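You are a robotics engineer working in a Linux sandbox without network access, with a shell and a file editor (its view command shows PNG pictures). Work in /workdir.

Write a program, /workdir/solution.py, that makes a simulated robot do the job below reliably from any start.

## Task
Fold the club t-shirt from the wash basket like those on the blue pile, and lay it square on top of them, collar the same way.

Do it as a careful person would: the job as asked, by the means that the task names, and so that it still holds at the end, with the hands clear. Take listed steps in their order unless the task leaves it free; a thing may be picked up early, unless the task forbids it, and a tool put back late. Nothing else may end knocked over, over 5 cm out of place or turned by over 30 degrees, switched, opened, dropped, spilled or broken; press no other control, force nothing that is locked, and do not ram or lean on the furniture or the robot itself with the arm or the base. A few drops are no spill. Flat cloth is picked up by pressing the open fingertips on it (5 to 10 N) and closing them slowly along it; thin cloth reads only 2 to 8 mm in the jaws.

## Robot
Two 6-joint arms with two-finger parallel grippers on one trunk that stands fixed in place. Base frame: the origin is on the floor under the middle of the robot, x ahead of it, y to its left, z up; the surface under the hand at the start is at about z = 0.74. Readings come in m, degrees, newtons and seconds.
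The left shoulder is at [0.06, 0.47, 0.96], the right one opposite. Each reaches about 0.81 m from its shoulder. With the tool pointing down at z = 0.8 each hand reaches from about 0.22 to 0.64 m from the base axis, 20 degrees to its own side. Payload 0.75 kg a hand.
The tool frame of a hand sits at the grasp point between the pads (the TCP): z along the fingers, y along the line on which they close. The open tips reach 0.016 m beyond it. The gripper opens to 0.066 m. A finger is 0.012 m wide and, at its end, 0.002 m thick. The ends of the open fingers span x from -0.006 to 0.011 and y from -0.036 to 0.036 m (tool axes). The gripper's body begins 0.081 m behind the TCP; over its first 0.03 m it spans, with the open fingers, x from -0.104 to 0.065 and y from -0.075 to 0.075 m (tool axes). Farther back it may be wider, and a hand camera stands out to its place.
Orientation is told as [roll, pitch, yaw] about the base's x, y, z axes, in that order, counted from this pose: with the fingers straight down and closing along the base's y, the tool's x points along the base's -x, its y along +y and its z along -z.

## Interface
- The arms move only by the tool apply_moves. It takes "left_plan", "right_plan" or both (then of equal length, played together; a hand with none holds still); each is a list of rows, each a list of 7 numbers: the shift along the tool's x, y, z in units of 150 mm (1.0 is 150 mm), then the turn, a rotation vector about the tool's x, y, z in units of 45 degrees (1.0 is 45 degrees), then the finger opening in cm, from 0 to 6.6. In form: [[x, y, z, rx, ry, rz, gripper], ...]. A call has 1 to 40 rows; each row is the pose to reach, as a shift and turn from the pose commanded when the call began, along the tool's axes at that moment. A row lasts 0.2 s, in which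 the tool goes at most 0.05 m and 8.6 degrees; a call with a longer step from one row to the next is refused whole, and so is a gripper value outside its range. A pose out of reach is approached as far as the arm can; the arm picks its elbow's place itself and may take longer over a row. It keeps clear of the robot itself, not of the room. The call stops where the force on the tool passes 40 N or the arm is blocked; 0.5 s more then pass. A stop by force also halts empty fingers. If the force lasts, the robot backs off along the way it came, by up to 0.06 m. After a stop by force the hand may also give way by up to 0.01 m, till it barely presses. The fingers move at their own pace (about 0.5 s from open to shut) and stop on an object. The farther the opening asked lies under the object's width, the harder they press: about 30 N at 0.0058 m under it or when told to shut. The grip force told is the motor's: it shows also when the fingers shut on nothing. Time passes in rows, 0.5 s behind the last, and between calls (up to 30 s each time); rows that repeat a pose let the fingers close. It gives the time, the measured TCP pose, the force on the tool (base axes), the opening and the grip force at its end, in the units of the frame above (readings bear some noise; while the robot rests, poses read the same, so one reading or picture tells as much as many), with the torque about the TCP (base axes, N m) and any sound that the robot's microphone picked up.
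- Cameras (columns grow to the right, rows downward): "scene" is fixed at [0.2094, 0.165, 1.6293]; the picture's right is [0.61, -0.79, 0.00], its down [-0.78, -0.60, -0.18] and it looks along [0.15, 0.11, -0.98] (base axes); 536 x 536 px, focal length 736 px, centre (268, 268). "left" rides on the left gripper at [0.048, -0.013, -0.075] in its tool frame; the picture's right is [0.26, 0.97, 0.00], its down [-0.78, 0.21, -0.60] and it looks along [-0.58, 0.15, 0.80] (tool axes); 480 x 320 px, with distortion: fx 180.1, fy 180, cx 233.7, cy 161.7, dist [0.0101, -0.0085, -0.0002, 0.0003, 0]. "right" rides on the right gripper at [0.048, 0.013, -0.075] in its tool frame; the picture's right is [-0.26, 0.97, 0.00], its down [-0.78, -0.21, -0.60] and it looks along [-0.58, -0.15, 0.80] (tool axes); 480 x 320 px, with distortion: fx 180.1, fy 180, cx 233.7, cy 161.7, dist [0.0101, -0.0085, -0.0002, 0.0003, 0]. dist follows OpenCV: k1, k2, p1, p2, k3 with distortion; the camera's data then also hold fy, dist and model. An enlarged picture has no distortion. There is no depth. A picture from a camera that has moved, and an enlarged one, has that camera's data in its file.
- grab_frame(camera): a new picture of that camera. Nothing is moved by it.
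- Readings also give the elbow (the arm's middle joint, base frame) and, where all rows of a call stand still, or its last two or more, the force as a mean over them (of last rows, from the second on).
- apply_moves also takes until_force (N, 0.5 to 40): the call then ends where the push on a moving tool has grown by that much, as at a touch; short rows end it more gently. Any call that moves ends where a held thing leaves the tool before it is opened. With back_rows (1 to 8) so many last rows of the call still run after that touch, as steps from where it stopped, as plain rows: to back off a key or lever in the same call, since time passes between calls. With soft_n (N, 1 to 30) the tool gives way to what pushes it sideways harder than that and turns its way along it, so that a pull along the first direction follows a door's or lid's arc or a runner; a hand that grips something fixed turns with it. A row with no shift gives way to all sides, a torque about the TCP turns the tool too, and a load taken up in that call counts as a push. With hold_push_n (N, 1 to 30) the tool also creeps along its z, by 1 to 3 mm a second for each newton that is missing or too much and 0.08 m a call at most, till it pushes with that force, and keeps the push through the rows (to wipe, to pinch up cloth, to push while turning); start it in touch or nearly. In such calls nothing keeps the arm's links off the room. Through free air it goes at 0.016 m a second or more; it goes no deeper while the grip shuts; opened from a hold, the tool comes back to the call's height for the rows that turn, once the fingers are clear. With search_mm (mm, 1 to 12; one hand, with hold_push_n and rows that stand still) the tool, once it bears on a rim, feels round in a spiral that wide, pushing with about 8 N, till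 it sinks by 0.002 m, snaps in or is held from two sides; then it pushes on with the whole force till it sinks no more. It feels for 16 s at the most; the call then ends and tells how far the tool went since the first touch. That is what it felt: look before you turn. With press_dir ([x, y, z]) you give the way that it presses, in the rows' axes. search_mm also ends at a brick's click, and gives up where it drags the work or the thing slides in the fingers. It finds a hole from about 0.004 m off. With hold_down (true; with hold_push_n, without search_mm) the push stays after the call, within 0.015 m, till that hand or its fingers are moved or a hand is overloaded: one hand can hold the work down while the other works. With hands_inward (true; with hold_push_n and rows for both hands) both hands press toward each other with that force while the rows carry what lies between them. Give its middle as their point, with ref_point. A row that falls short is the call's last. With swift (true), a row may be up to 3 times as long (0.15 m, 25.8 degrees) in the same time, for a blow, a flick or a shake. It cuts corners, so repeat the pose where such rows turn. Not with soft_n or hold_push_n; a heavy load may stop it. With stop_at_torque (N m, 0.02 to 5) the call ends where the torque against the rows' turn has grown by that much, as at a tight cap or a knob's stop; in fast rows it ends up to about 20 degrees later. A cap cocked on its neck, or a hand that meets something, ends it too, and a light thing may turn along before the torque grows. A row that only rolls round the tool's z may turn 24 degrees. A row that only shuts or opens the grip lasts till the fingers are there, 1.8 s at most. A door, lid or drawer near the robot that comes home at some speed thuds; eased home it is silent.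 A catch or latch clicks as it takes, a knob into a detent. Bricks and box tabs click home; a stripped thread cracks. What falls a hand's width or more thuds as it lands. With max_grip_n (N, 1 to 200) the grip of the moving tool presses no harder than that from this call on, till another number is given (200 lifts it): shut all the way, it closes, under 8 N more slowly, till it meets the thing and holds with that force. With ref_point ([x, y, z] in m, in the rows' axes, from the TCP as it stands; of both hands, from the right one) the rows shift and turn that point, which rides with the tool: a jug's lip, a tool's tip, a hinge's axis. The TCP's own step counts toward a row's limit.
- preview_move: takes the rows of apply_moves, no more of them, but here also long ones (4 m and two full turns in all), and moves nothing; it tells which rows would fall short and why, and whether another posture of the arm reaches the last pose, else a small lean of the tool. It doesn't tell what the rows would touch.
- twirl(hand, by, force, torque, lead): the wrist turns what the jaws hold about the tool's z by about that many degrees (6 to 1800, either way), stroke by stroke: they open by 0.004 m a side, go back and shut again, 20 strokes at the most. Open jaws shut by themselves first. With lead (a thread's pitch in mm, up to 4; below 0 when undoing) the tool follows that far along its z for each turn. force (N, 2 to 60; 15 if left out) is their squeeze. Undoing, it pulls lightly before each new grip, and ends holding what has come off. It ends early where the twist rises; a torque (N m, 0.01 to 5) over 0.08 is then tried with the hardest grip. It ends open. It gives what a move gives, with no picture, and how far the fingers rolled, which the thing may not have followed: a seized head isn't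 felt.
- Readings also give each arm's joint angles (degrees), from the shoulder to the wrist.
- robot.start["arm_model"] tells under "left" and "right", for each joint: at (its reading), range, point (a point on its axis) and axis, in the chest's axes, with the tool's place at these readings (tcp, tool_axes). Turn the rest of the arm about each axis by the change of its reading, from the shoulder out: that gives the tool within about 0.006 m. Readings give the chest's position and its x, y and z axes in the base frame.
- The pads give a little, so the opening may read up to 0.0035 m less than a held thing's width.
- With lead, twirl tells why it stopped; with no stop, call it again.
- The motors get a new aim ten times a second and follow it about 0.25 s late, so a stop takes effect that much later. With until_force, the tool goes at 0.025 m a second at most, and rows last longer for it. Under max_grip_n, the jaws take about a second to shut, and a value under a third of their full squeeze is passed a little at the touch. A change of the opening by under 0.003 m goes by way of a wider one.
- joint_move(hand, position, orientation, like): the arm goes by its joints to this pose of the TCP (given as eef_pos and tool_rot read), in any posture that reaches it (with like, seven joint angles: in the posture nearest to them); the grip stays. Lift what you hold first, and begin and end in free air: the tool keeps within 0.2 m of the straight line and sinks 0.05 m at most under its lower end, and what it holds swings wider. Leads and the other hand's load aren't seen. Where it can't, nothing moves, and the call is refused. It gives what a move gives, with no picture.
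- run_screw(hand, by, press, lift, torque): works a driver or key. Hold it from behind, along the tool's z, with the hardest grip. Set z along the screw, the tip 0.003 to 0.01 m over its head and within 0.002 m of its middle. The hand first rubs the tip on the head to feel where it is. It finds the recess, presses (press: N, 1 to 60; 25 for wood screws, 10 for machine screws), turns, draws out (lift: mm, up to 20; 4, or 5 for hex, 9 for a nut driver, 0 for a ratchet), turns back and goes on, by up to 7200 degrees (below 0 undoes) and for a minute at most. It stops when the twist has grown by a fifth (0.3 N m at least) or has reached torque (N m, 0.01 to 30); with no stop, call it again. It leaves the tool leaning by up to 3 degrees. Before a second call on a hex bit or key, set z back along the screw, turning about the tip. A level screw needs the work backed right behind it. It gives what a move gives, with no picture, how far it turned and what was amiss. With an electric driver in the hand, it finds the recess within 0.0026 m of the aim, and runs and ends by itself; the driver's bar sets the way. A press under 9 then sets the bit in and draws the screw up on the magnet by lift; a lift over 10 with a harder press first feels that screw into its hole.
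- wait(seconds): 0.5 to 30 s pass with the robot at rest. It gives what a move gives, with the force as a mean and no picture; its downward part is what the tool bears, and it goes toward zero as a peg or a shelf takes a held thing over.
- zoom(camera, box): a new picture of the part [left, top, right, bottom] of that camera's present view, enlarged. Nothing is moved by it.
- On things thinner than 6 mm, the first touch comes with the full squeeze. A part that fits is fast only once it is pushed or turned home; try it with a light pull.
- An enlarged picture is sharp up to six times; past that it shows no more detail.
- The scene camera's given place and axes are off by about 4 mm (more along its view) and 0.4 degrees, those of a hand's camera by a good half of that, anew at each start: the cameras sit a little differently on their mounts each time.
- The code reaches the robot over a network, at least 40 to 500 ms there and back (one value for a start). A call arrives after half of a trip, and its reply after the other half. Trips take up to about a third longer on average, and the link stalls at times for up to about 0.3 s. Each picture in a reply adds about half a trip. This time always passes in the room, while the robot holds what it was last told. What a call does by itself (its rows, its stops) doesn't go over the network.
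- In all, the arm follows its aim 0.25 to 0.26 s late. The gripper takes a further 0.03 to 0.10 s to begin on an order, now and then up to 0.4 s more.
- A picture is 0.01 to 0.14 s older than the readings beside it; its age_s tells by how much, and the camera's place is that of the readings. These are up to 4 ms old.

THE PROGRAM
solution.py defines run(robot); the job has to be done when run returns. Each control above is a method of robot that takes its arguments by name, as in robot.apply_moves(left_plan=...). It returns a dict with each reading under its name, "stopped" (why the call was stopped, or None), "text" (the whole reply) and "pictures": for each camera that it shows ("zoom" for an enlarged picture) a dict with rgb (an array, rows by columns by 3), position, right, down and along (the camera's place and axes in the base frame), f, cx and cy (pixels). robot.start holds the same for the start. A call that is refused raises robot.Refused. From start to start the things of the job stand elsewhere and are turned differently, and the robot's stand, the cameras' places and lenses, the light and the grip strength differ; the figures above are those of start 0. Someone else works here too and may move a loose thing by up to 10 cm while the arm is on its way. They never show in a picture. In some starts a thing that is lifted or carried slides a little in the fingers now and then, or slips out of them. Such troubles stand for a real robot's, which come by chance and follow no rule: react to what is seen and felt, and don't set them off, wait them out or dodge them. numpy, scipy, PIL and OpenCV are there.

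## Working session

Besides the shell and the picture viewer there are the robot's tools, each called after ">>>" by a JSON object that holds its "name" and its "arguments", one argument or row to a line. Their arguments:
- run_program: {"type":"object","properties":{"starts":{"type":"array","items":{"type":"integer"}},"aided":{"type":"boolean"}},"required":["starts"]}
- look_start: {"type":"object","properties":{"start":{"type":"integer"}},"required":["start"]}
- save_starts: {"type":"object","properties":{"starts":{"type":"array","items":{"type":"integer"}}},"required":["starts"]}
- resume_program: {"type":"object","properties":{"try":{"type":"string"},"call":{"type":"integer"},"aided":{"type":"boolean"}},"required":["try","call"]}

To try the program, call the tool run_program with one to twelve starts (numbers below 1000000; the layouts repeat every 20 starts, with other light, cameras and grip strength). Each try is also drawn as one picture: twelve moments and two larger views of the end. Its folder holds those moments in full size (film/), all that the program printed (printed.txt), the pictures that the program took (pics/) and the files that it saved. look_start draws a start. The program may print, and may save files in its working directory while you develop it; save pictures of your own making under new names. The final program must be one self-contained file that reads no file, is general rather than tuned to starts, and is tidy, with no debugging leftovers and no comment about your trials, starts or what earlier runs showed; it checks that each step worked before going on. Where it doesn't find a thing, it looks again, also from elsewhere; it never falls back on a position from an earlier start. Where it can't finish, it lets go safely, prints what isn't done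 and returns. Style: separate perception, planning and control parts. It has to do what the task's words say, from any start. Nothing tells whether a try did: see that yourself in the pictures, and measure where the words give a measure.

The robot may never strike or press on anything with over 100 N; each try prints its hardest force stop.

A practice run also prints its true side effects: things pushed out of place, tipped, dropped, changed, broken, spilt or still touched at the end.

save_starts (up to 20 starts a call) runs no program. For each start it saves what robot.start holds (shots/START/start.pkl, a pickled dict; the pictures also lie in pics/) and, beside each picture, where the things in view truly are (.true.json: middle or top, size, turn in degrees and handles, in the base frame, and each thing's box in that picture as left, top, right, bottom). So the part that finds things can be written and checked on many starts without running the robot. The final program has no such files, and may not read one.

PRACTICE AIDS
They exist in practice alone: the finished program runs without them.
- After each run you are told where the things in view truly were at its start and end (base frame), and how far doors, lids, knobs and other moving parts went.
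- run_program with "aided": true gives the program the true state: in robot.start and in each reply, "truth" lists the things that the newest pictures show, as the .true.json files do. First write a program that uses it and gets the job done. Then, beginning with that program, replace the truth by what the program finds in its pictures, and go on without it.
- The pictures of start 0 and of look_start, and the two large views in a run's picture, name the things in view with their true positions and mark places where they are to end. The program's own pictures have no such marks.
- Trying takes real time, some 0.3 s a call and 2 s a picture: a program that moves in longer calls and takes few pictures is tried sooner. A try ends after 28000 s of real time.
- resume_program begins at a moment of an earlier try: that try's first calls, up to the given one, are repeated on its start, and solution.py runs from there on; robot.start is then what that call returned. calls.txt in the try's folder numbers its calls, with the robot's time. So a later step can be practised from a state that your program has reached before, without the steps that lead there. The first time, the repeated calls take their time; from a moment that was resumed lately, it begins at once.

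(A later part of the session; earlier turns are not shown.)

```bash
cd /workdir && wc -l src/*.py && ls data runs | tail -100
```

```text
   87 src/a_geometry.py
  590 src/b_perception.py
  359 src/c_planning.py
  213 src/d_control.py
  297 src/e_job.py
   92 src/z_debug.py
 1638 total
007_start2
007_start3
007_start5
007_start7
008_start25
008_start45
008_start5
008_start65
009_start25
009_start45
009_start5
009_start65
010_start5
011_start5
012_start5
013_start5
014_start1
014_start18
014_start5
015_start0
015_start10
015_start18
015_start2
015_start3
015_start5
016_start12
016_start15
016_start2
016_start3
016_start5
016_start7
017_start12
018_start12
019_start12
020_start12
021_start12
022_start12
023_start12
024_start12
025_start12
026_start12
027_start12
028_start12
029_start12
030_start12
031_start12
032_start12
033_start12
034_start12
035_start12
036_start12
037_start12
038_start12
039_start12
040_start12
041_start12
042_start12
043_start12
044_start12
045_start100
045_start101
045_start102
045_start103
045_start104
045_start105
045_start106
045_start107
045_start108
045_start109
045_start110
045_start111
046_start112
046_start113
046_start114
046_start115
046_start116
046_start117
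046_start118
046_start119
047_start120
047_start121
047_start123
047_start125
047_start132
047_start139
048_start140
048_start142
048_start143
048_start144
048_start148
048_start150
049_start162
049_start163
049_start164
049_start166
049_start168
049_start170
050_start164
051_start164
052_start164
```

```bash
cd /workdir && cat src/e_job.py
```

```text
# =============================================================================
# The job
# =============================================================================

FLAT, STRIP, PACKET, PILE, STACK = 0.006, 0.012, 0.02, 0.036, 0.056


class Job:
    """Each step looks first, acts on what it sees, and names the step that comes next."""

    MOST_STEPS = 70

    def __init__(self, robot):
        self.hands = Hands(robot)
        self.table = self.plan = self.pile = self.basket = self.basket_home = None
        self.basket_away = False
        self.shirt_xy = None
        self.drawn_out = False
        self.misses = 0

    def run(self):
        step = self.survey
        step = dbg_resume(self) or step  #DBG
        for _ in range(self.MOST_STEPS):
            if dbg_step(self, step): return  #DBG
            try:
                step = step()
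                self.misses = 0
            except Setback as setback:
                print(f'{step.__name__}: {setback}'[:100])
                log('SETBACK', setback)  #DBG
                self.misses += 1
                self.let_go()
            if step is None or self.misses > 8:
                break
        log('END', _dbg.get('clock'))  #DBG

    def let_go(self):
        """Put down whatever is still held, and lift the hands clear."""
        hands = self.hands
        for arm in hands.arms * 2:
            try:
                if arm.holding and arm.p[2] > TABLE_Z + 0.14:
                    low = at((0.4, self.plan.work_y - 0.1), 0.04)
                    other = hands.left if arm is hands.right else hands.right
                    if not other.holding:
                        hands.travel({other: REST[other.hand]})
                    else:
                        low = at(arm.p, 0.04)
                    hands.move({arm: [Pose(low)]})
                if arm.p[2] <= TABLE_Z + 0.14:
                    hands.move({arm: [arm.raised(0.01)]})
                    hands.release([arm], max(arm.told.opening, 4.0))
            except Setback as setback:
                print(f'letting go: {setback}'[:100])

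    # --- looking ---

    def look(self, xy=None):
        """A view from high up: of the middle of the table, or of its part about a point."""
        right = self.hands.right
        joints = OVERVIEW_JOINTS if xy is None else lookout_joints(right.kinematics, xy)
        self.hands.travel({self.hands.left: REST['left'], right: right.kinematics.pose(joints, OPEN)})
        return register(self.hands.view('right'), self.table, self.basket)

    def views(self, xy):
        """Views to search through, beginning with the best one for a point."""
        overview_first = xy is None or xy[1] > -0.33
        spots = [None, xy] if overview_first else [xy, None]
        for spot in spots + [(0.5, y) for y in (-0.45, -0.75, -0.1)]:
            try:
                yield self.look(spot)
            except Setback as setback:
                print(f'looking: {setback}'[:100])

    def enlarged(self, view, xy):
        closer = self.hands.view('right', view.box_around(xy))
        closer.correction = view.correction
        return closer

    def see_shirt(self, thickness):
        best = None
        for view in self.views(self.shirt_xy):
            for cloth in find_cloths(view, self.table, thickness, self.pile)[:1]:
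                closer = self.enlarged(view, cloth.cells[::9])
                cloth = (find_cloths(closer, self.table, thickness, self.pile) + [cloth])[0]
                cloth.view = closer  #DBG
                if best is None or cloth.area > best.area:
                    best = cloth
                if cloth.hidden_edge < 0.12:
                    self.shirt_xy = cloth.centre
                    return cloth
        if best is None:
            raise Setback('the shirt is not in sight')
        return best

    def see_pile(self, thickness=PILE):
        """Measure the pile: the cloth with an emblem that lies nearest to where it is expected."""
        expected = np.array([0.4, self.table.left - 0.95]) if self.pile is None else self.pile.place.xy

        def found(view):
            cloths = [cloth for cloth in find_cloths(view, self.table, thickness) if cloth.emblem is not None]
            cloth = min(cloths, key=lambda cloth: length(cloth.centre - expected), default=None)
            near = cloth and length(cloth.centre - expected) < (0.4 if self.pile is None else 0.2)
            return cloth if near and cloth.hidden_edge < 0.08 else None

        for view in self.views(expected):
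            cloth = found(view)
            if cloth:
                closer = self.enlarged(view, cloth.cells[::9])
                pile = Folded(found(closer) or cloth, self.pile and self.pile.place.yaw)
                show_folded('pile' if thickness == PILE else 'top', closer, pile, self.pile)  #DBG
                return pile
        raise Setback('the pile is not in sight')

    def see_basket(self):
        for view in self.views(self.basket.xy):
            basket = find_basket(view, self.basket.xy, 0.22)
            show('basket', view, Patch.around(self.basket.xy, 0.32, 0.0025), None, [basket.to_table(basket_rim())] if basket else [], h=0.06)  #DBG
            if basket:
                self.basket = basket
                return view
        raise Setback('the basket is not in sight')

    # --- the basket ---

    def slide_basket(self, goal):
        """Slide the basket by its near wall as far toward the goal as one hand can."""
        hands = self.hands
        hand, route = self.plan.basket_route(self.basket, goal)
        arm = getattr(hands, hand)
        wall = at(self.basket.to_table(Planner.BASKET_WALL), 0.042)
        axes = arm.kinematics.level(wall, self.basket.yaw + (90 if hand == 'right' else -90), 10)
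        hands.hover({arm: Pose(wall, axes, 5.0)}, 0.06)
        if not self.basket_away:
            now = find_basket(hands.view('scene'), self.basket.xy) or self.basket
            if length(now.xy - self.basket.xy) > 0.012 or abs(now.yaw - self.basket.yaw) > 6:
                self.basket = self.basket_home = now
                raise Setback('the basket has been moved')
        lag = arm.lag
        hands.move({arm: [Pose(wall - lag), Pose(opening=SHUT)]}, 0.025)
        if not arm.holding:
            raise Setback("the basket's wall was missed")
        self.basket_away = True
        poses = [Pose(at(place.to_table(Planner.BASKET_WALL), 0.05) - lag,
                      turn(UP, place.yaw - self.basket.yaw) @ axes) for place in [self.basket] + route]
        try:
            hands.move({arm: poses + [Pose(poses[-1].p - 0.008 * UP)]}, 0.035)
        finally:
            self.basket = Place(arm.p[:2], route[-1].yaw).shifted(-Planner.BASKET_WALL[0])
        hands.release([arm], 3.5)

    # --- the steps ---

    def survey(self):
        hands = self.hands
        lookout = lookout_joints(hands.right.kinematics, (0.5, -0.7))
        hands.travel({hands.left: REST['left'], hands.right: hands.right.kinematics.pose(lookout, OPEN)})
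        view = hands.view('scene')
        self.table = find_table(view)
        self.plan = Planner(hands.left.kinematics, hands.right.kinematics, self.table)
        heaps = find_cloths(view, self.table, PILE)
        self.shirt_xy = heaps[0].centre if heaps else np.array([self.table.near + 0.25, self.table.left - 0.25])
        self.basket = find_basket(view, self.shirt_xy)
        if self.basket is None:
            self.basket = Place(self.shirt_xy, 0.0)
            self.see_basket()
        self.basket_home = self.basket
        self.pile = self.see_pile()
        self.pile_home = self.pile.place
        log(self.table)  #DBG
        return self.park_basket

    def park_basket(self):
        if self.basket_away or self.misses:
            self.see_basket()
        if not self.basket_away:
            self.basket_home = self.basket
        if length(self.basket.xy - self.plan.parking.xy) < 0.05:
            self.shirt_xy = self.basket.xy
            return self.spread
        self.slide_basket(self.plan.parking)
        return self.park_basket

    def take_out(self, cloth):
        """Grasp the top of the heap in the basket and draw it out over the table."""
        hands, arm = self.hands, self.hands.right
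        xy = self.basket.to_table(np.clip(self.basket.to_own(cloth.centre), -0.05, 0.05))
        top = Pose(at(xy, 0.07), arm.kinematics.level(at(xy, 0.07), 0, 60), 6.0)
        hands.hover({arm: top}, 0.06)
        for deeper in (0, 0.02, 0.036):
            hands.move({arm: [Pose(top.p - deeper * UP, opening=6.0), Pose(opening=SHUT)]}, 0.025)
            if arm.holding:
                return hands.drag(arm, self.plan.drag_path(0.3, self.pile))
        raise Setback('the shirt in the basket was missed')

    def spread(self):
        """One move toward a shirt that lies flat, front up, with its hem to the left."""
        hands, plan = self.hands, self.plan
        cloth = self.see_shirt(FLAT)
        self.shirt_xy = None
        if np.all(np.abs(self.basket.to_own(cloth.centre)) < BASKET_SIZE / 2):
            self.drawn_out = None
            self.take_out(cloth)
            return self.spread
        lie = read_lie(cloth)
        moves = plan.spreading_moves(lie, self.drawn_out)
        if not moves:
            raise OutOfReach('the shirt is out of reach')
        move = moves[self.misses // 2 % len(moves)]
        show_lie(self, lie, move)  #DBG
        hands.pinch(dict(zip(hands.arms[::-1], move.grips[::-1])), cloth)
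        self.drawn_out = False
        if move.name == 'drag':
            hands.drag(hands.right, plan.drag_path(0.5, self.pile))
            self.drawn_out = True
        elif move.name == 'ends':
            hands.lay(plan.lay_path(hands.span + 0.012, (0.31, 0.31), move.way))
        elif move.name == 'side':
            span = np.clip(0.371, hands.span + 0.012, hands.span + 0.03)
            hands.lay(plan.lay_path(span, (0.31, 0.38), move.way))
        else:
            hands.lay(plan.thirds_path(hands.span + 0.012), 0.03, 4.0, 0.01)
            return self.halve
        return self.spread

    def halve(self):
        hands = self.hands
        strip = Folded(self.see_shirt(STRIP), Planner.STRIP_BEARING)
        show_folded('strip', strip.cloth.view, strip)  #DBG
        if strip.emblem is None or strip.long < 0.39 or abs(strip.wide - self.pile.wide) > 0.04:
            return self.spread
        shifts = hands.pinch(dict(zip(hands.arms, self.plan.half_grips(strip, self.pile))), strip.cloth)
        path = [[pose._replace(p=pose.p + shift) for pose, shift in zip(pair, shifts)]
                for pair in self.plan.half_path(strip, self.pile)]
        hands.lay(path, 0.03, 4.0, 0.01, -0.035 * strip.place.axes[0])
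        self.packet_yaw = strip.place.yaw
        return self.stage_packet

    def see_packet(self):
        packet = Folded(self.see_shirt(PACKET), self.packet_yaw)
        show_folded('packet', packet.cloth.view, packet)  #DBG
        self.packet_yaw = packet.place.yaw
        return packet

    def shove(self, places, behind=0.0):
        self.hands.shove(self.plan.shove_path([place.shifted(-behind) for place in places]))
        self.shirt_xy, self.packet_yaw = places[-1]

    def stage_packet(self):
        packet = self.see_packet()
        if packet.emblem is None:
            return self.spread
        goal = self.plan.staging_place(self.pile, packet)
        turning = np.array([0.47, -0.08])
        self.shove([packet.place, Place(turning, (packet.place.yaw + goal.yaw) / 2),
                    Place(turning + [0.04, 0], goal.yaw), goal], 0.03)
        return self.fetch_pile

    def push_pile(self, goal):
        hand, path, place = self.plan.push_path(self.pile, goal)
        self.hands.push(getattr(self.hands, hand), path)
        self.pile.place = place

    def fetch_pile(self):
        self.pile = self.see_pile()
        if abs(self.pile.place.xy[1] - self.plan.meeting.xy[1]) < 0.03:
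            return self.stack
        self.push_pile(self.plan.meeting)
        return self.fetch_pile

    def stack(self):
        hands = self.hands
        packet = self.see_packet()
        hands.pinch(dict(zip(hands.arms, self.plan.stack_grips(packet))), packet.cloth)
        path = self.plan.stack_path(packet, self.pile, [Pose(arm.p, arm.told.axes) for arm in hands.arms])
        hands.lay(path, 0.03, 3.5, 0.01, -0.03 * self.pile.place.axes[0])
        return self.return_pile

    def return_pile(self):
        self.pile.place = self.see_pile(STACK).place
        if abs(self.pile.place.xy[1] - self.pile_home.xy[1]) < 0.025:
            return self.return_basket
        self.push_pile(self.pile_home)
        return self.return_pile

    def return_basket(self):
        self.see_basket()
        if length(self.basket.xy - self.basket_home.xy) < 0.025 and abs(self.basket.yaw - self.basket_home.yaw) < 12:
            self.basket_away = False
            return None
        self.slide_basket(self.basket_home)
        return self.return_basket


def run(robot):
    Job(robot).run()
```

```bash
cd /workdir && cat src/c_planning.py
```

```text
# =============================================================================
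# Planning
# =============================================================================

OPEN, SHUT = 6.6, 0.0


class OutOfReach(Setback):
    pass


class Pose(NamedTuple):
    """Place, axes and finger opening (cm) of a hand; as a goal, None keeps a value."""
    p: np.ndarray = None
    axes: np.ndarray = None
    opening: float = None


class Grip(NamedTuple):
    """Where to pinch: the fingers close square to `yaw`, give or take `slack`."""
    xy: np.ndarray
    yaw: float
    opening: float = 3.6
    slack: int = 40
    tilt: float = 0.0


class Move(NamedTuple):
    """A way to open the shirt further or to fold it: its kind, and the grips from left to right."""
    name: str
    grips: tuple
    way: int = -1


class Kinematics:
    """What one arm can reach."""

    UPPER_ARM, FOREARM, HAND, ELBOW_OFFSET = 0.3059, 0.300, 0.1997, 11.25
    RANGE = np.array([[-175, 175], [-104, 70], [20, 178], [-120, 120], [8, 126], [-175, 175]])
    BODY = np.array([[x, y, z] for z in (-0.08, -0.12)
                     for x, y in ((0, 0.075), (0, -0.075), (-0.104, 0), (0.08, 0.03), (0.08, -0.03))])

    def __init__(self, hand):
        self.shoulder = np.array([0.06, 0.47 if hand == 'left' else -0.47, 0.96])
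        self.wall = np.inf

    def azimuth(self, p):
        return bearing(p[:2] - self.shoulder[:2])

    def radius(self, p):
        return length(p[:2] - self.shoulder[:2])

    def sag(self, p):
        """How far the hand stays under its aim while the arm rises or draws in."""
        return 0.062 * self.radius(p) - 0.008

    def pose(self, q, opening=None):
        waist = turn(UP, q[0])
        upper = waist @ turn([0, 1, 0], q[1] + self.ELBOW_OFFSET)
        fore = waist @ turn([0, 1, 0], q[1] + q[2])
        axes = fore @ turn(UP, q[3]) @ turn([0, 1, 0], q[4]) @ turn(UP, q[5])
        links = self.UPPER_ARM * upper + self.FOREARM * fore + self.HAND * axes
        return Pose(self.shoulder + links @ UP, axes, opening)

    def joints(self, p, axes):
        wrist = p - self.HAND * axes[:, 2] - self.shoulder
        span, a, b = length(wrist), self.UPPER_ARM, self.FOREARM
        if not 0.1 < span < a + b - 0.002:
            return None
        pitch = bearing([wrist[2], length(wrist[:2])])
        upper = pitch - np.degrees(np.arccos((a * a + span ** 2 - b * b) / (2 * a * span)))
        fore = pitch + np.degrees(np.arccos((b * b + span ** 2 - a * a) / (2 * b * span)))
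        m = (turn(UP, bearing(wrist)) @ turn([0, 1, 0], fore)).T @ axes
        upper -= self.ELBOW_OFFSET
        return np.array([bearing(wrist), upper, fore - upper, bearing(m[:2, 2]),
                         bearing([m[2, 2], length(m[:2, 2])]), bearing([-m[2, 0], m[2, 1]])])

    def allows(self, p, axes, spare=3):
        q = self.joints(p, axes)
        return q is not None and np.all(q > self.RANGE[:, 0] + spare * np.array([1, 1, 2, 3, 2, 1])) \
            and np.all(q < self.RANGE[:, 1] - spare * np.array([1, 1, 1, 3, 1, 1]))

    def clear(self, p, axes):
        """Whether the gripper's body keeps off the robot's stand and the wall."""
        x, _, z = (p + self.BODY @ axes.T).T
        return not np.any((x < 0.19) & (z < TABLE_Z + 0.12)) and max(x.max(), p[0]) < self.wall

    def lean(self, p, axes):
        """These axes, leant no more than it takes to reach the point."""
        if self.allows(p, axes):
            return axes
        azimuth = self.azimuth(p)
        tilts = [t for t in range(-40, 150, 3) if self.allows(p, pointing(azimuth, t))]
        if tilts:
            pivot = np.cross(axes[:, 2], pointing(azimuth, np.median(tilts))[:, 2])
            for degrees in range(130):
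                if self.allows(p, turn(pivot, degrees) @ axes):
                    return turn(pivot, degrees) @ axes
        raise OutOfReach(f'{p.round(2)} is out of reach')

    def level(self, p, yaw, slack=0, tilt=0.0):
        """Axes with a level closing line, as near to the yaw and tilt as the reach allows."""
        options = [(d, t) for d in range(-slack, slack + 1, 5) for t in range(-42, 43, 2)]
        for d, t in sorted(options, key=lambda o: 2 * o[0] ** 2 + (o[1] - tilt) ** 2):
            axes = pointing(yaw + d, t)
            if self.allows(p, axes, 6) and self.allows(p + 0.05 * UP, axes, 5) and self.clear(p, axes):
                return axes
        raise OutOfReach(f'{p.round(2)} is out of reach')

    def outward(self, xy, yaw):
        """Of the two yaws with the same closing line, the one that faces away from the shoulder."""
        return self.azimuth(xy) + wrap(yaw - self.azimuth(xy), 180)

    def grip_axes(self, grip):
        return self.level(at(grip.xy, 0.016), grip.yaw, grip.slack, grip.tilt)

    def line(self, start, goal, count):
        """So many poses along the straight line to the goal."""
        p, axes, opening = (old if new is None else new for old, new in zip(start, goal))
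        swing = Rotation.from_matrix(start.axes.T @ self.lean(p, axes)).as_rotvec()
        poses = []
        for share in np.arange(1, count + 1) / count:
            point = start.p + share * (p - start.p)
            turned = start.axes @ cv2.Rodrigues(share * swing)[0]
            poses.append(Pose(point, self.lean(point, turned), opening))
        return poses

    def sweep(self, start, goal, step, degrees):
        """Poses along an even motion of the joints to the goal."""
        first, last = self.joints(start.p, self.lean(*start[:2])), self.joints(*goal[:2])
        opening = start.opening if goal.opening is None else goal.opening
        for count in range(1, 80):
            poses = [self.pose(q, opening) for q in np.linspace(first, last, count + 1)[1:]]
            if coarseness([start] + poses, step, degrees) <= 1:
                return poses
        raise OutOfReach('no smooth way leads there')


def coarseness(poses, step, degrees):
    return max(max(length(b.p - a.p) / step, angle_between(a.axes, b.axes) / degrees)
               for a, b in zip(poses, poses[1:]))


def tip_drop(axes, opening):
    """How far the lowest point of the fingertips lies under the grasp point."""
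    tips = [[x, y * opening / 200, 0.016] for x in (-0.006, 0.006) for y in (-1, 1)]
    return -np.min(tips @ axes[2])


REST = {'left': Pose(at((0.25, 0.60), 0.33), pointing(30), 3.6),
        'right': Pose(at((0.30, -0.45), 0.36), pointing(0), OPEN)}
OVERVIEW_JOINTS = (76, -19, 32, 0, 106, 142)


def lookout_joints(kinematics, xy):
    """Joints that hold the right camera high, seeing across the table between open fingers."""
    return np.clip(kinematics.azimuth(np.array([0.5, xy[1]])) + 13, -35, 55), -14, 32, 0, 97, 163


def both(left_xy, toward, span, left_height, right_height=None, roll=0.0):
    """Poses of two hands that hold cloth between them, `toward` leading from left to right."""
    right_height = left_height if right_height is None else right_height
    right_xy = left_xy + np.sqrt(span ** 2 - (right_height - left_height) ** 2) * heading(toward)
    rolled = turn([*heading(toward), 0], roll)
    return (Pose(at(left_xy, left_height), rolled @ pointing(toward, 15)),
            Pose(at(right_xy, right_height), rolled @ pointing(toward + 180, 15)))


class Planner:
    """Chooses grips and paths from what has been seen; it moves nothing."""

    DRAG_BEARING, LAY_BEARING, STRIP_BEARING = 100, -77, -107
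    PILE_HANDOVER_Y = -0.25
    BASKET_WALL = (-BASKET_SIZE[0] / 2 + 0.002, 0.0)

    def __init__(self, left, right, table):
        self.left, self.right, self.table = left, right, table
        left.wall = right.wall = table.near + 0.59
        self.work_y = min(table.left - 0.03, 0.12)
        self.meeting = Place(np.array([max(table.near + 0.135, 0.35), -0.03]), 0.0)
        self.parking = Place(np.array([table.near + 0.465, -0.62]), 0.0)

    def can_pinch(self, kinematics, grip):
        if grip.xy[0] < self.table.near + 0.015 or grip.xy[1] > self.table.left - 0.012:
            return False
        try:
            kinematics.grip_axes(grip)
        except OutOfReach:
            return False
        return True

    def basket_route(self, basket, goal):
        """The hand that takes the basket's near wall next, and the places it slides it through."""
        handover = Place(np.array([0.43, 0.0]), 0.0)
        lane = Place(np.array([self.parking.xy[0], -0.3]), 0.0)
        is_left, goes_left = (p.to_table(self.BASKET_WALL)[1] > 0.055 for p in (basket, goal))
        if is_left or goes_left and length(basket.xy - handover.xy) < 0.08:
            return 'left', [goal if goes_left else handover]
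        end = handover if goes_left else goal
        crosses = (basket.xy[1] - lane.xy[1]) * (end.xy[1] - lane.xy[1]) < 0
        return 'right', [lane, end] if crosses else [end]

    def grip_pair(self, left_xy, right_xy, opening=3.6, slack=40):
        if left_xy is None or right_xy is None:
            return None
        toward = bearing(right_xy - left_xy)
        grips = Grip(left_xy, toward, opening, slack), Grip(right_xy, toward + 180, opening, slack)
        possible = -170 < toward < -10 and self.can_pinch(self.left, grips[0]) \
            and self.can_pinch(self.right, grips[1])
        return grips if possible else None

    def spreading_moves(self, lie, drawn_out):
        """The moves that can be made on the shirt as it lies, the most promising first."""
        cloth = lie.cloth
        sides = [] if lie.score + 5 * cloth.area < 0.8 or cloth.area < 0.06 else \
            sorted((1, -1), key=lambda side: -(lie.sleeve(side) + lie.flank(side) - lie.folded(side)))
        moves = [Move('fold', self.fold_grips(lie))]
        moves += [Move('side', self.grip_pair(lie.hem_corner(side), lie.free_shoulder(side)),
                       side if lie.face_up else -side) for side in sides]
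        moves += [Move('ends', self.grip_pair(lie.hem_corner(side), lie.free_cuff(-side))) for side in sides]
        if drawn_out:
            first = cloth.tip(heading(self.DRAG_BEARING))
            last = cloth.edge.points[length(cloth.edge.points - first).argmax()]
            if length(last - first) > 0.39:
                moves.append(Move('ends', self.grip_pair(cloth.behind(first), cloth.behind(last))))
        trailing = 35 if drawn_out is False else self.DRAG_BEARING + 180
        points = [lie.hem_corner(side) for side in sides]
        points += [cloth.behind(tip) for tip in cloth.corners(heading(trailing))]
        for xy in (xy for xy in points if xy is not None):
            grip = Grip(xy, self.right.outward(xy, bearing(cloth.inward(xy))), 3.6, slack=60)
            if self.can_pinch(self.right, grip):
                moves.append(Move('drag', (grip,)))
        return [move for move in moves if move.grips]

    def drag_path(self, hanging, pile):
        """From where that much cloth hangs free, down a slope that draws it out on the table."""
        end = np.array([self.table.near + 0.12, min(self.table.left - 0.06, 0.11)])
        starts = np.array([(0.64, -0.39),
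                           (self.table.near + 0.2, max(pile.place.xy[1] + 0.21, -0.6))])
        start = starts[length(starts - end).argmax()]
        end = start + min(length(end - start), hanging / 0.62) * unit(end - start)
        top, bottom = at(start, hanging + 0.08), at(end, 0.03)
        return [Pose(top, self.right.lean(top, pointing(self.right.azimuth(top)))), Pose(top - 0.06 * UP),
                Pose(bottom, self.right.lean(bottom, pointing(bearing(end - start))))]

    def lay_path(self, span, hanging, way):
        """Lift cloth until it hangs free, then lay it out away from the robot (+1) or toward it.

        `hanging` tells how much of it hangs under the left hand and under the right one.
        """
        y, hanging = self.work_y - 0.03, np.array(hanging)
        if way > 0:
            (start, first), (end, last) = (0.22, -90), (0.56, -73)
        else:
            farthest = min(self.table.near + 0.54, 0.73)
            start, first = 0.61, bearing([farthest - 0.61, -span])
            end, last = max(self.table.near + 0.045, 0.24), -87
        return [both(np.array([0.41, y]), -80, span, 0.25),
                both(np.array([start + 0.06 * way, y]), first, span, *hanging + 0.07),
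                both(np.array([start, y]), first, span, *hanging + 0.025),
                both(np.array([end, y]), last, span, 0.03)]

    def fold_grips(self, lie):
        """The ends of the near fold line, if the shirt lies front up and flat enough to fold."""
        flat = lie.face_up and lie.spill < 0.05 and lie.collar() > 0.5 and lie.sleeve(-1) > 0.4 \
            and min(lie.shoulder(-1), lie.flank(-1), lie.hem(-1)) > 0.5 and lie.folded(-1) < 0.3
        if not flat:
            return None
        return self.grip_pair(lie.bottom(-1).to_table([HEM_X + 0.018, -0.076]),
                              lie.top.to_table([-0.034, -0.085]), 4.0, slack=15)

    def thirds_path(self, span):
        """Lay the far third down going out, then the middle over it and the near third coming back."""
        end = Place(np.array([0.385, min(self.work_y, 0.06)]), self.STRIP_BEARING)
        stops = [(-0.025, 0.37, 0.39, 0), (-0.015, 0.287, 0.337, 0), (0.26, 0.176, 0.201, 0),
                 (0.18, 0.14, 0.162, 5), (0.10, 0.087, 0.103, 10), (0.0, 0.032, 0.035, 10)]
        return [both(np.array([0.38, 0.02]), self.LAY_BEARING, span, 0.2)] + \
            [both(end.to_table([0, out]), end.yaw, span, *rest) for out, *rest in stops]

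    @staticmethod
    def fold_line(strip, pile):
        return strip.neck.shifted(0.007 - pile.long), strip.wide / 2 - 0.019

    def half_grips(self, strip, pile):
        line, half = self.fold_line(strip, pile)
        return (Grip(line.to_table([0, -half]), line.yaw + 90, 5.0, 60, 25),
                Grip(line.to_table([0, half]), line.yaw + 90, 5.0, 60, -20))

    def half_path(self, strip, pile):
        """Raise the middle of the strip a little, and draw it over the hem half, which doubles under it."""
        line, half = self.fold_line(strip, pile)
        stops = [(0.0, 0.07, 1), (-0.015, 0.12, 1), (-0.065, 0.113, 0.8),
                 (-0.115, 0.085, 0.5), (-0.15, 0.055, 0.3), (-0.165, 0.04, 0.3)]

        def pose(kinematics, y, tilt, x, height, rising):
            xy = line.to_table([x, y])
            return Pose(at(xy, height + rising * kinematics.sag(xy)), pointing(line.yaw + 90, tilt))

        return [(pose(self.left, -half, 35, *stop), pose(self.right, half, -20, *stop)) for stop in stops]

    def staging_place(self, pile, packet):
        """Where the folded shirt waits for the pile: in line with it, beyond its collar."""
        return self.meeting.shifted((pile.long + packet.long) / 2 + 0.045)

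    def push_path(self, pile, goal):
        """The hand that pushes the pile next, its poses at the pile's side, and where the pile gets to."""
        start = pile.place
        way = 1 if goal.xy[1] > start.xy[1] else -1
        hand = 'left' if way < 0 and start.xy[1] > self.PILE_HANDOVER_Y + 0.04 else 'right'
        if (self.PILE_HANDOVER_Y - start.xy[1]) * way > 0.04:
            goal = Place(np.array([goal.xy[0] if way > 0 else start.xy[0], self.PILE_HANDOVER_Y]), goal.yaw)
        travel = goal.xy - start.xy
        places = [Place(start.xy + share * travel, start.yaw + share * (goal.yaw - start.yaw))
                  for share in np.linspace(0, 1, 2 + int(length(travel) / 0.12))]
        poses = []
        for place in [start.shifted(0, -0.022 * way)] + places + [goal.shifted(0, -0.025 * way)]:
            xy = place.to_table([0.004, -way * (pile.wide / 2 + 0.014)])
            axes = getattr(self, hand).level(at(xy, 0.02), place.yaw + 90 * way, 15, 0 if way > 0 else 26)
            poses.append(Pose(at(xy, tip_drop(axes, OPEN) + 0.009), axes, OPEN))
        return hand, poses, goal

    def shove_path(self, places):
        """Poses of the open right hand that take a thing under its fingertips through the places."""
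        options = []
        for first in range(-180, 180, 10):
            try:
                axes = [self.right.level(at(p.xy, 0.02), first + p.yaw - places[0].yaw) for p in places]
            except OutOfReach:
                continue
            rolls = [self.right.joints(at(p.xy, 0.02), a)[5] for p, a in zip(places, axes)]
            if np.abs(np.diff(rolls)).max() < 150:
                options.append((sum(1 + a[2, 2] for a in axes) + 1e-4 * np.abs(rolls).max(), axes))
        if not options:
            raise OutOfReach('the folded shirt is out of reach')
        axes = min(options, key=lambda option: option[0])[1]
        return [Pose(at(p.xy, tip_drop(a, OPEN)), a, OPEN) for p, a in zip(places, axes)]

    def stack_grips(self, packet):
        """The two corners of the folded edge."""
        corners = [packet.cloth.tip(unit([-1, side]) @ packet.place.axes) for side in (1, -1)]
        sides = [packet.place.to_own(corner)[1] for corner in corners]
        points = packet.place.to_table([[0.024 - packet.long / 2, y - 0.022 * np.sign(y)] for y in sides])
        return tuple(Grip(xy, packet.place.yaw - 65 * side, 3.8, 30, 30) for xy, side in zip(points, (1, -1)))

    def stack_path(self, packet, pile, held):
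        """Draw the folded shirt by those corners over the pile's collar and down on its other end."""
        paths = []
        for kinematics, grip, pose in zip((self.left, self.right), self.stack_grips(packet), held):
            x, y = packet.place.to_own(grip.xy)
            x, y = x - 0.004, y + 0.003 * np.sign(y)
            start = pile.place.to_own(grip.xy)[0]
            stops = [(start - 0.012, 0.088, 1), (pile.long / 2 - 0.03, 0.092, 1),
                     (x + 0.03, 0.088, 1), (x, 0.08, 0.5), (x, 0.07, 0.25)]
            axes = turn(UP, pile.place.yaw - packet.place.yaw) @ pose.axes
            paths.append([])
            for along, height, rising in stops:
                xy = pile.place.to_table([along, y]) + pose.p[:2] - grip.xy
                paths[-1].append(Pose(at(xy, height + rising * kinematics.sag(xy)), axes))
        return list(zip(*paths))
```

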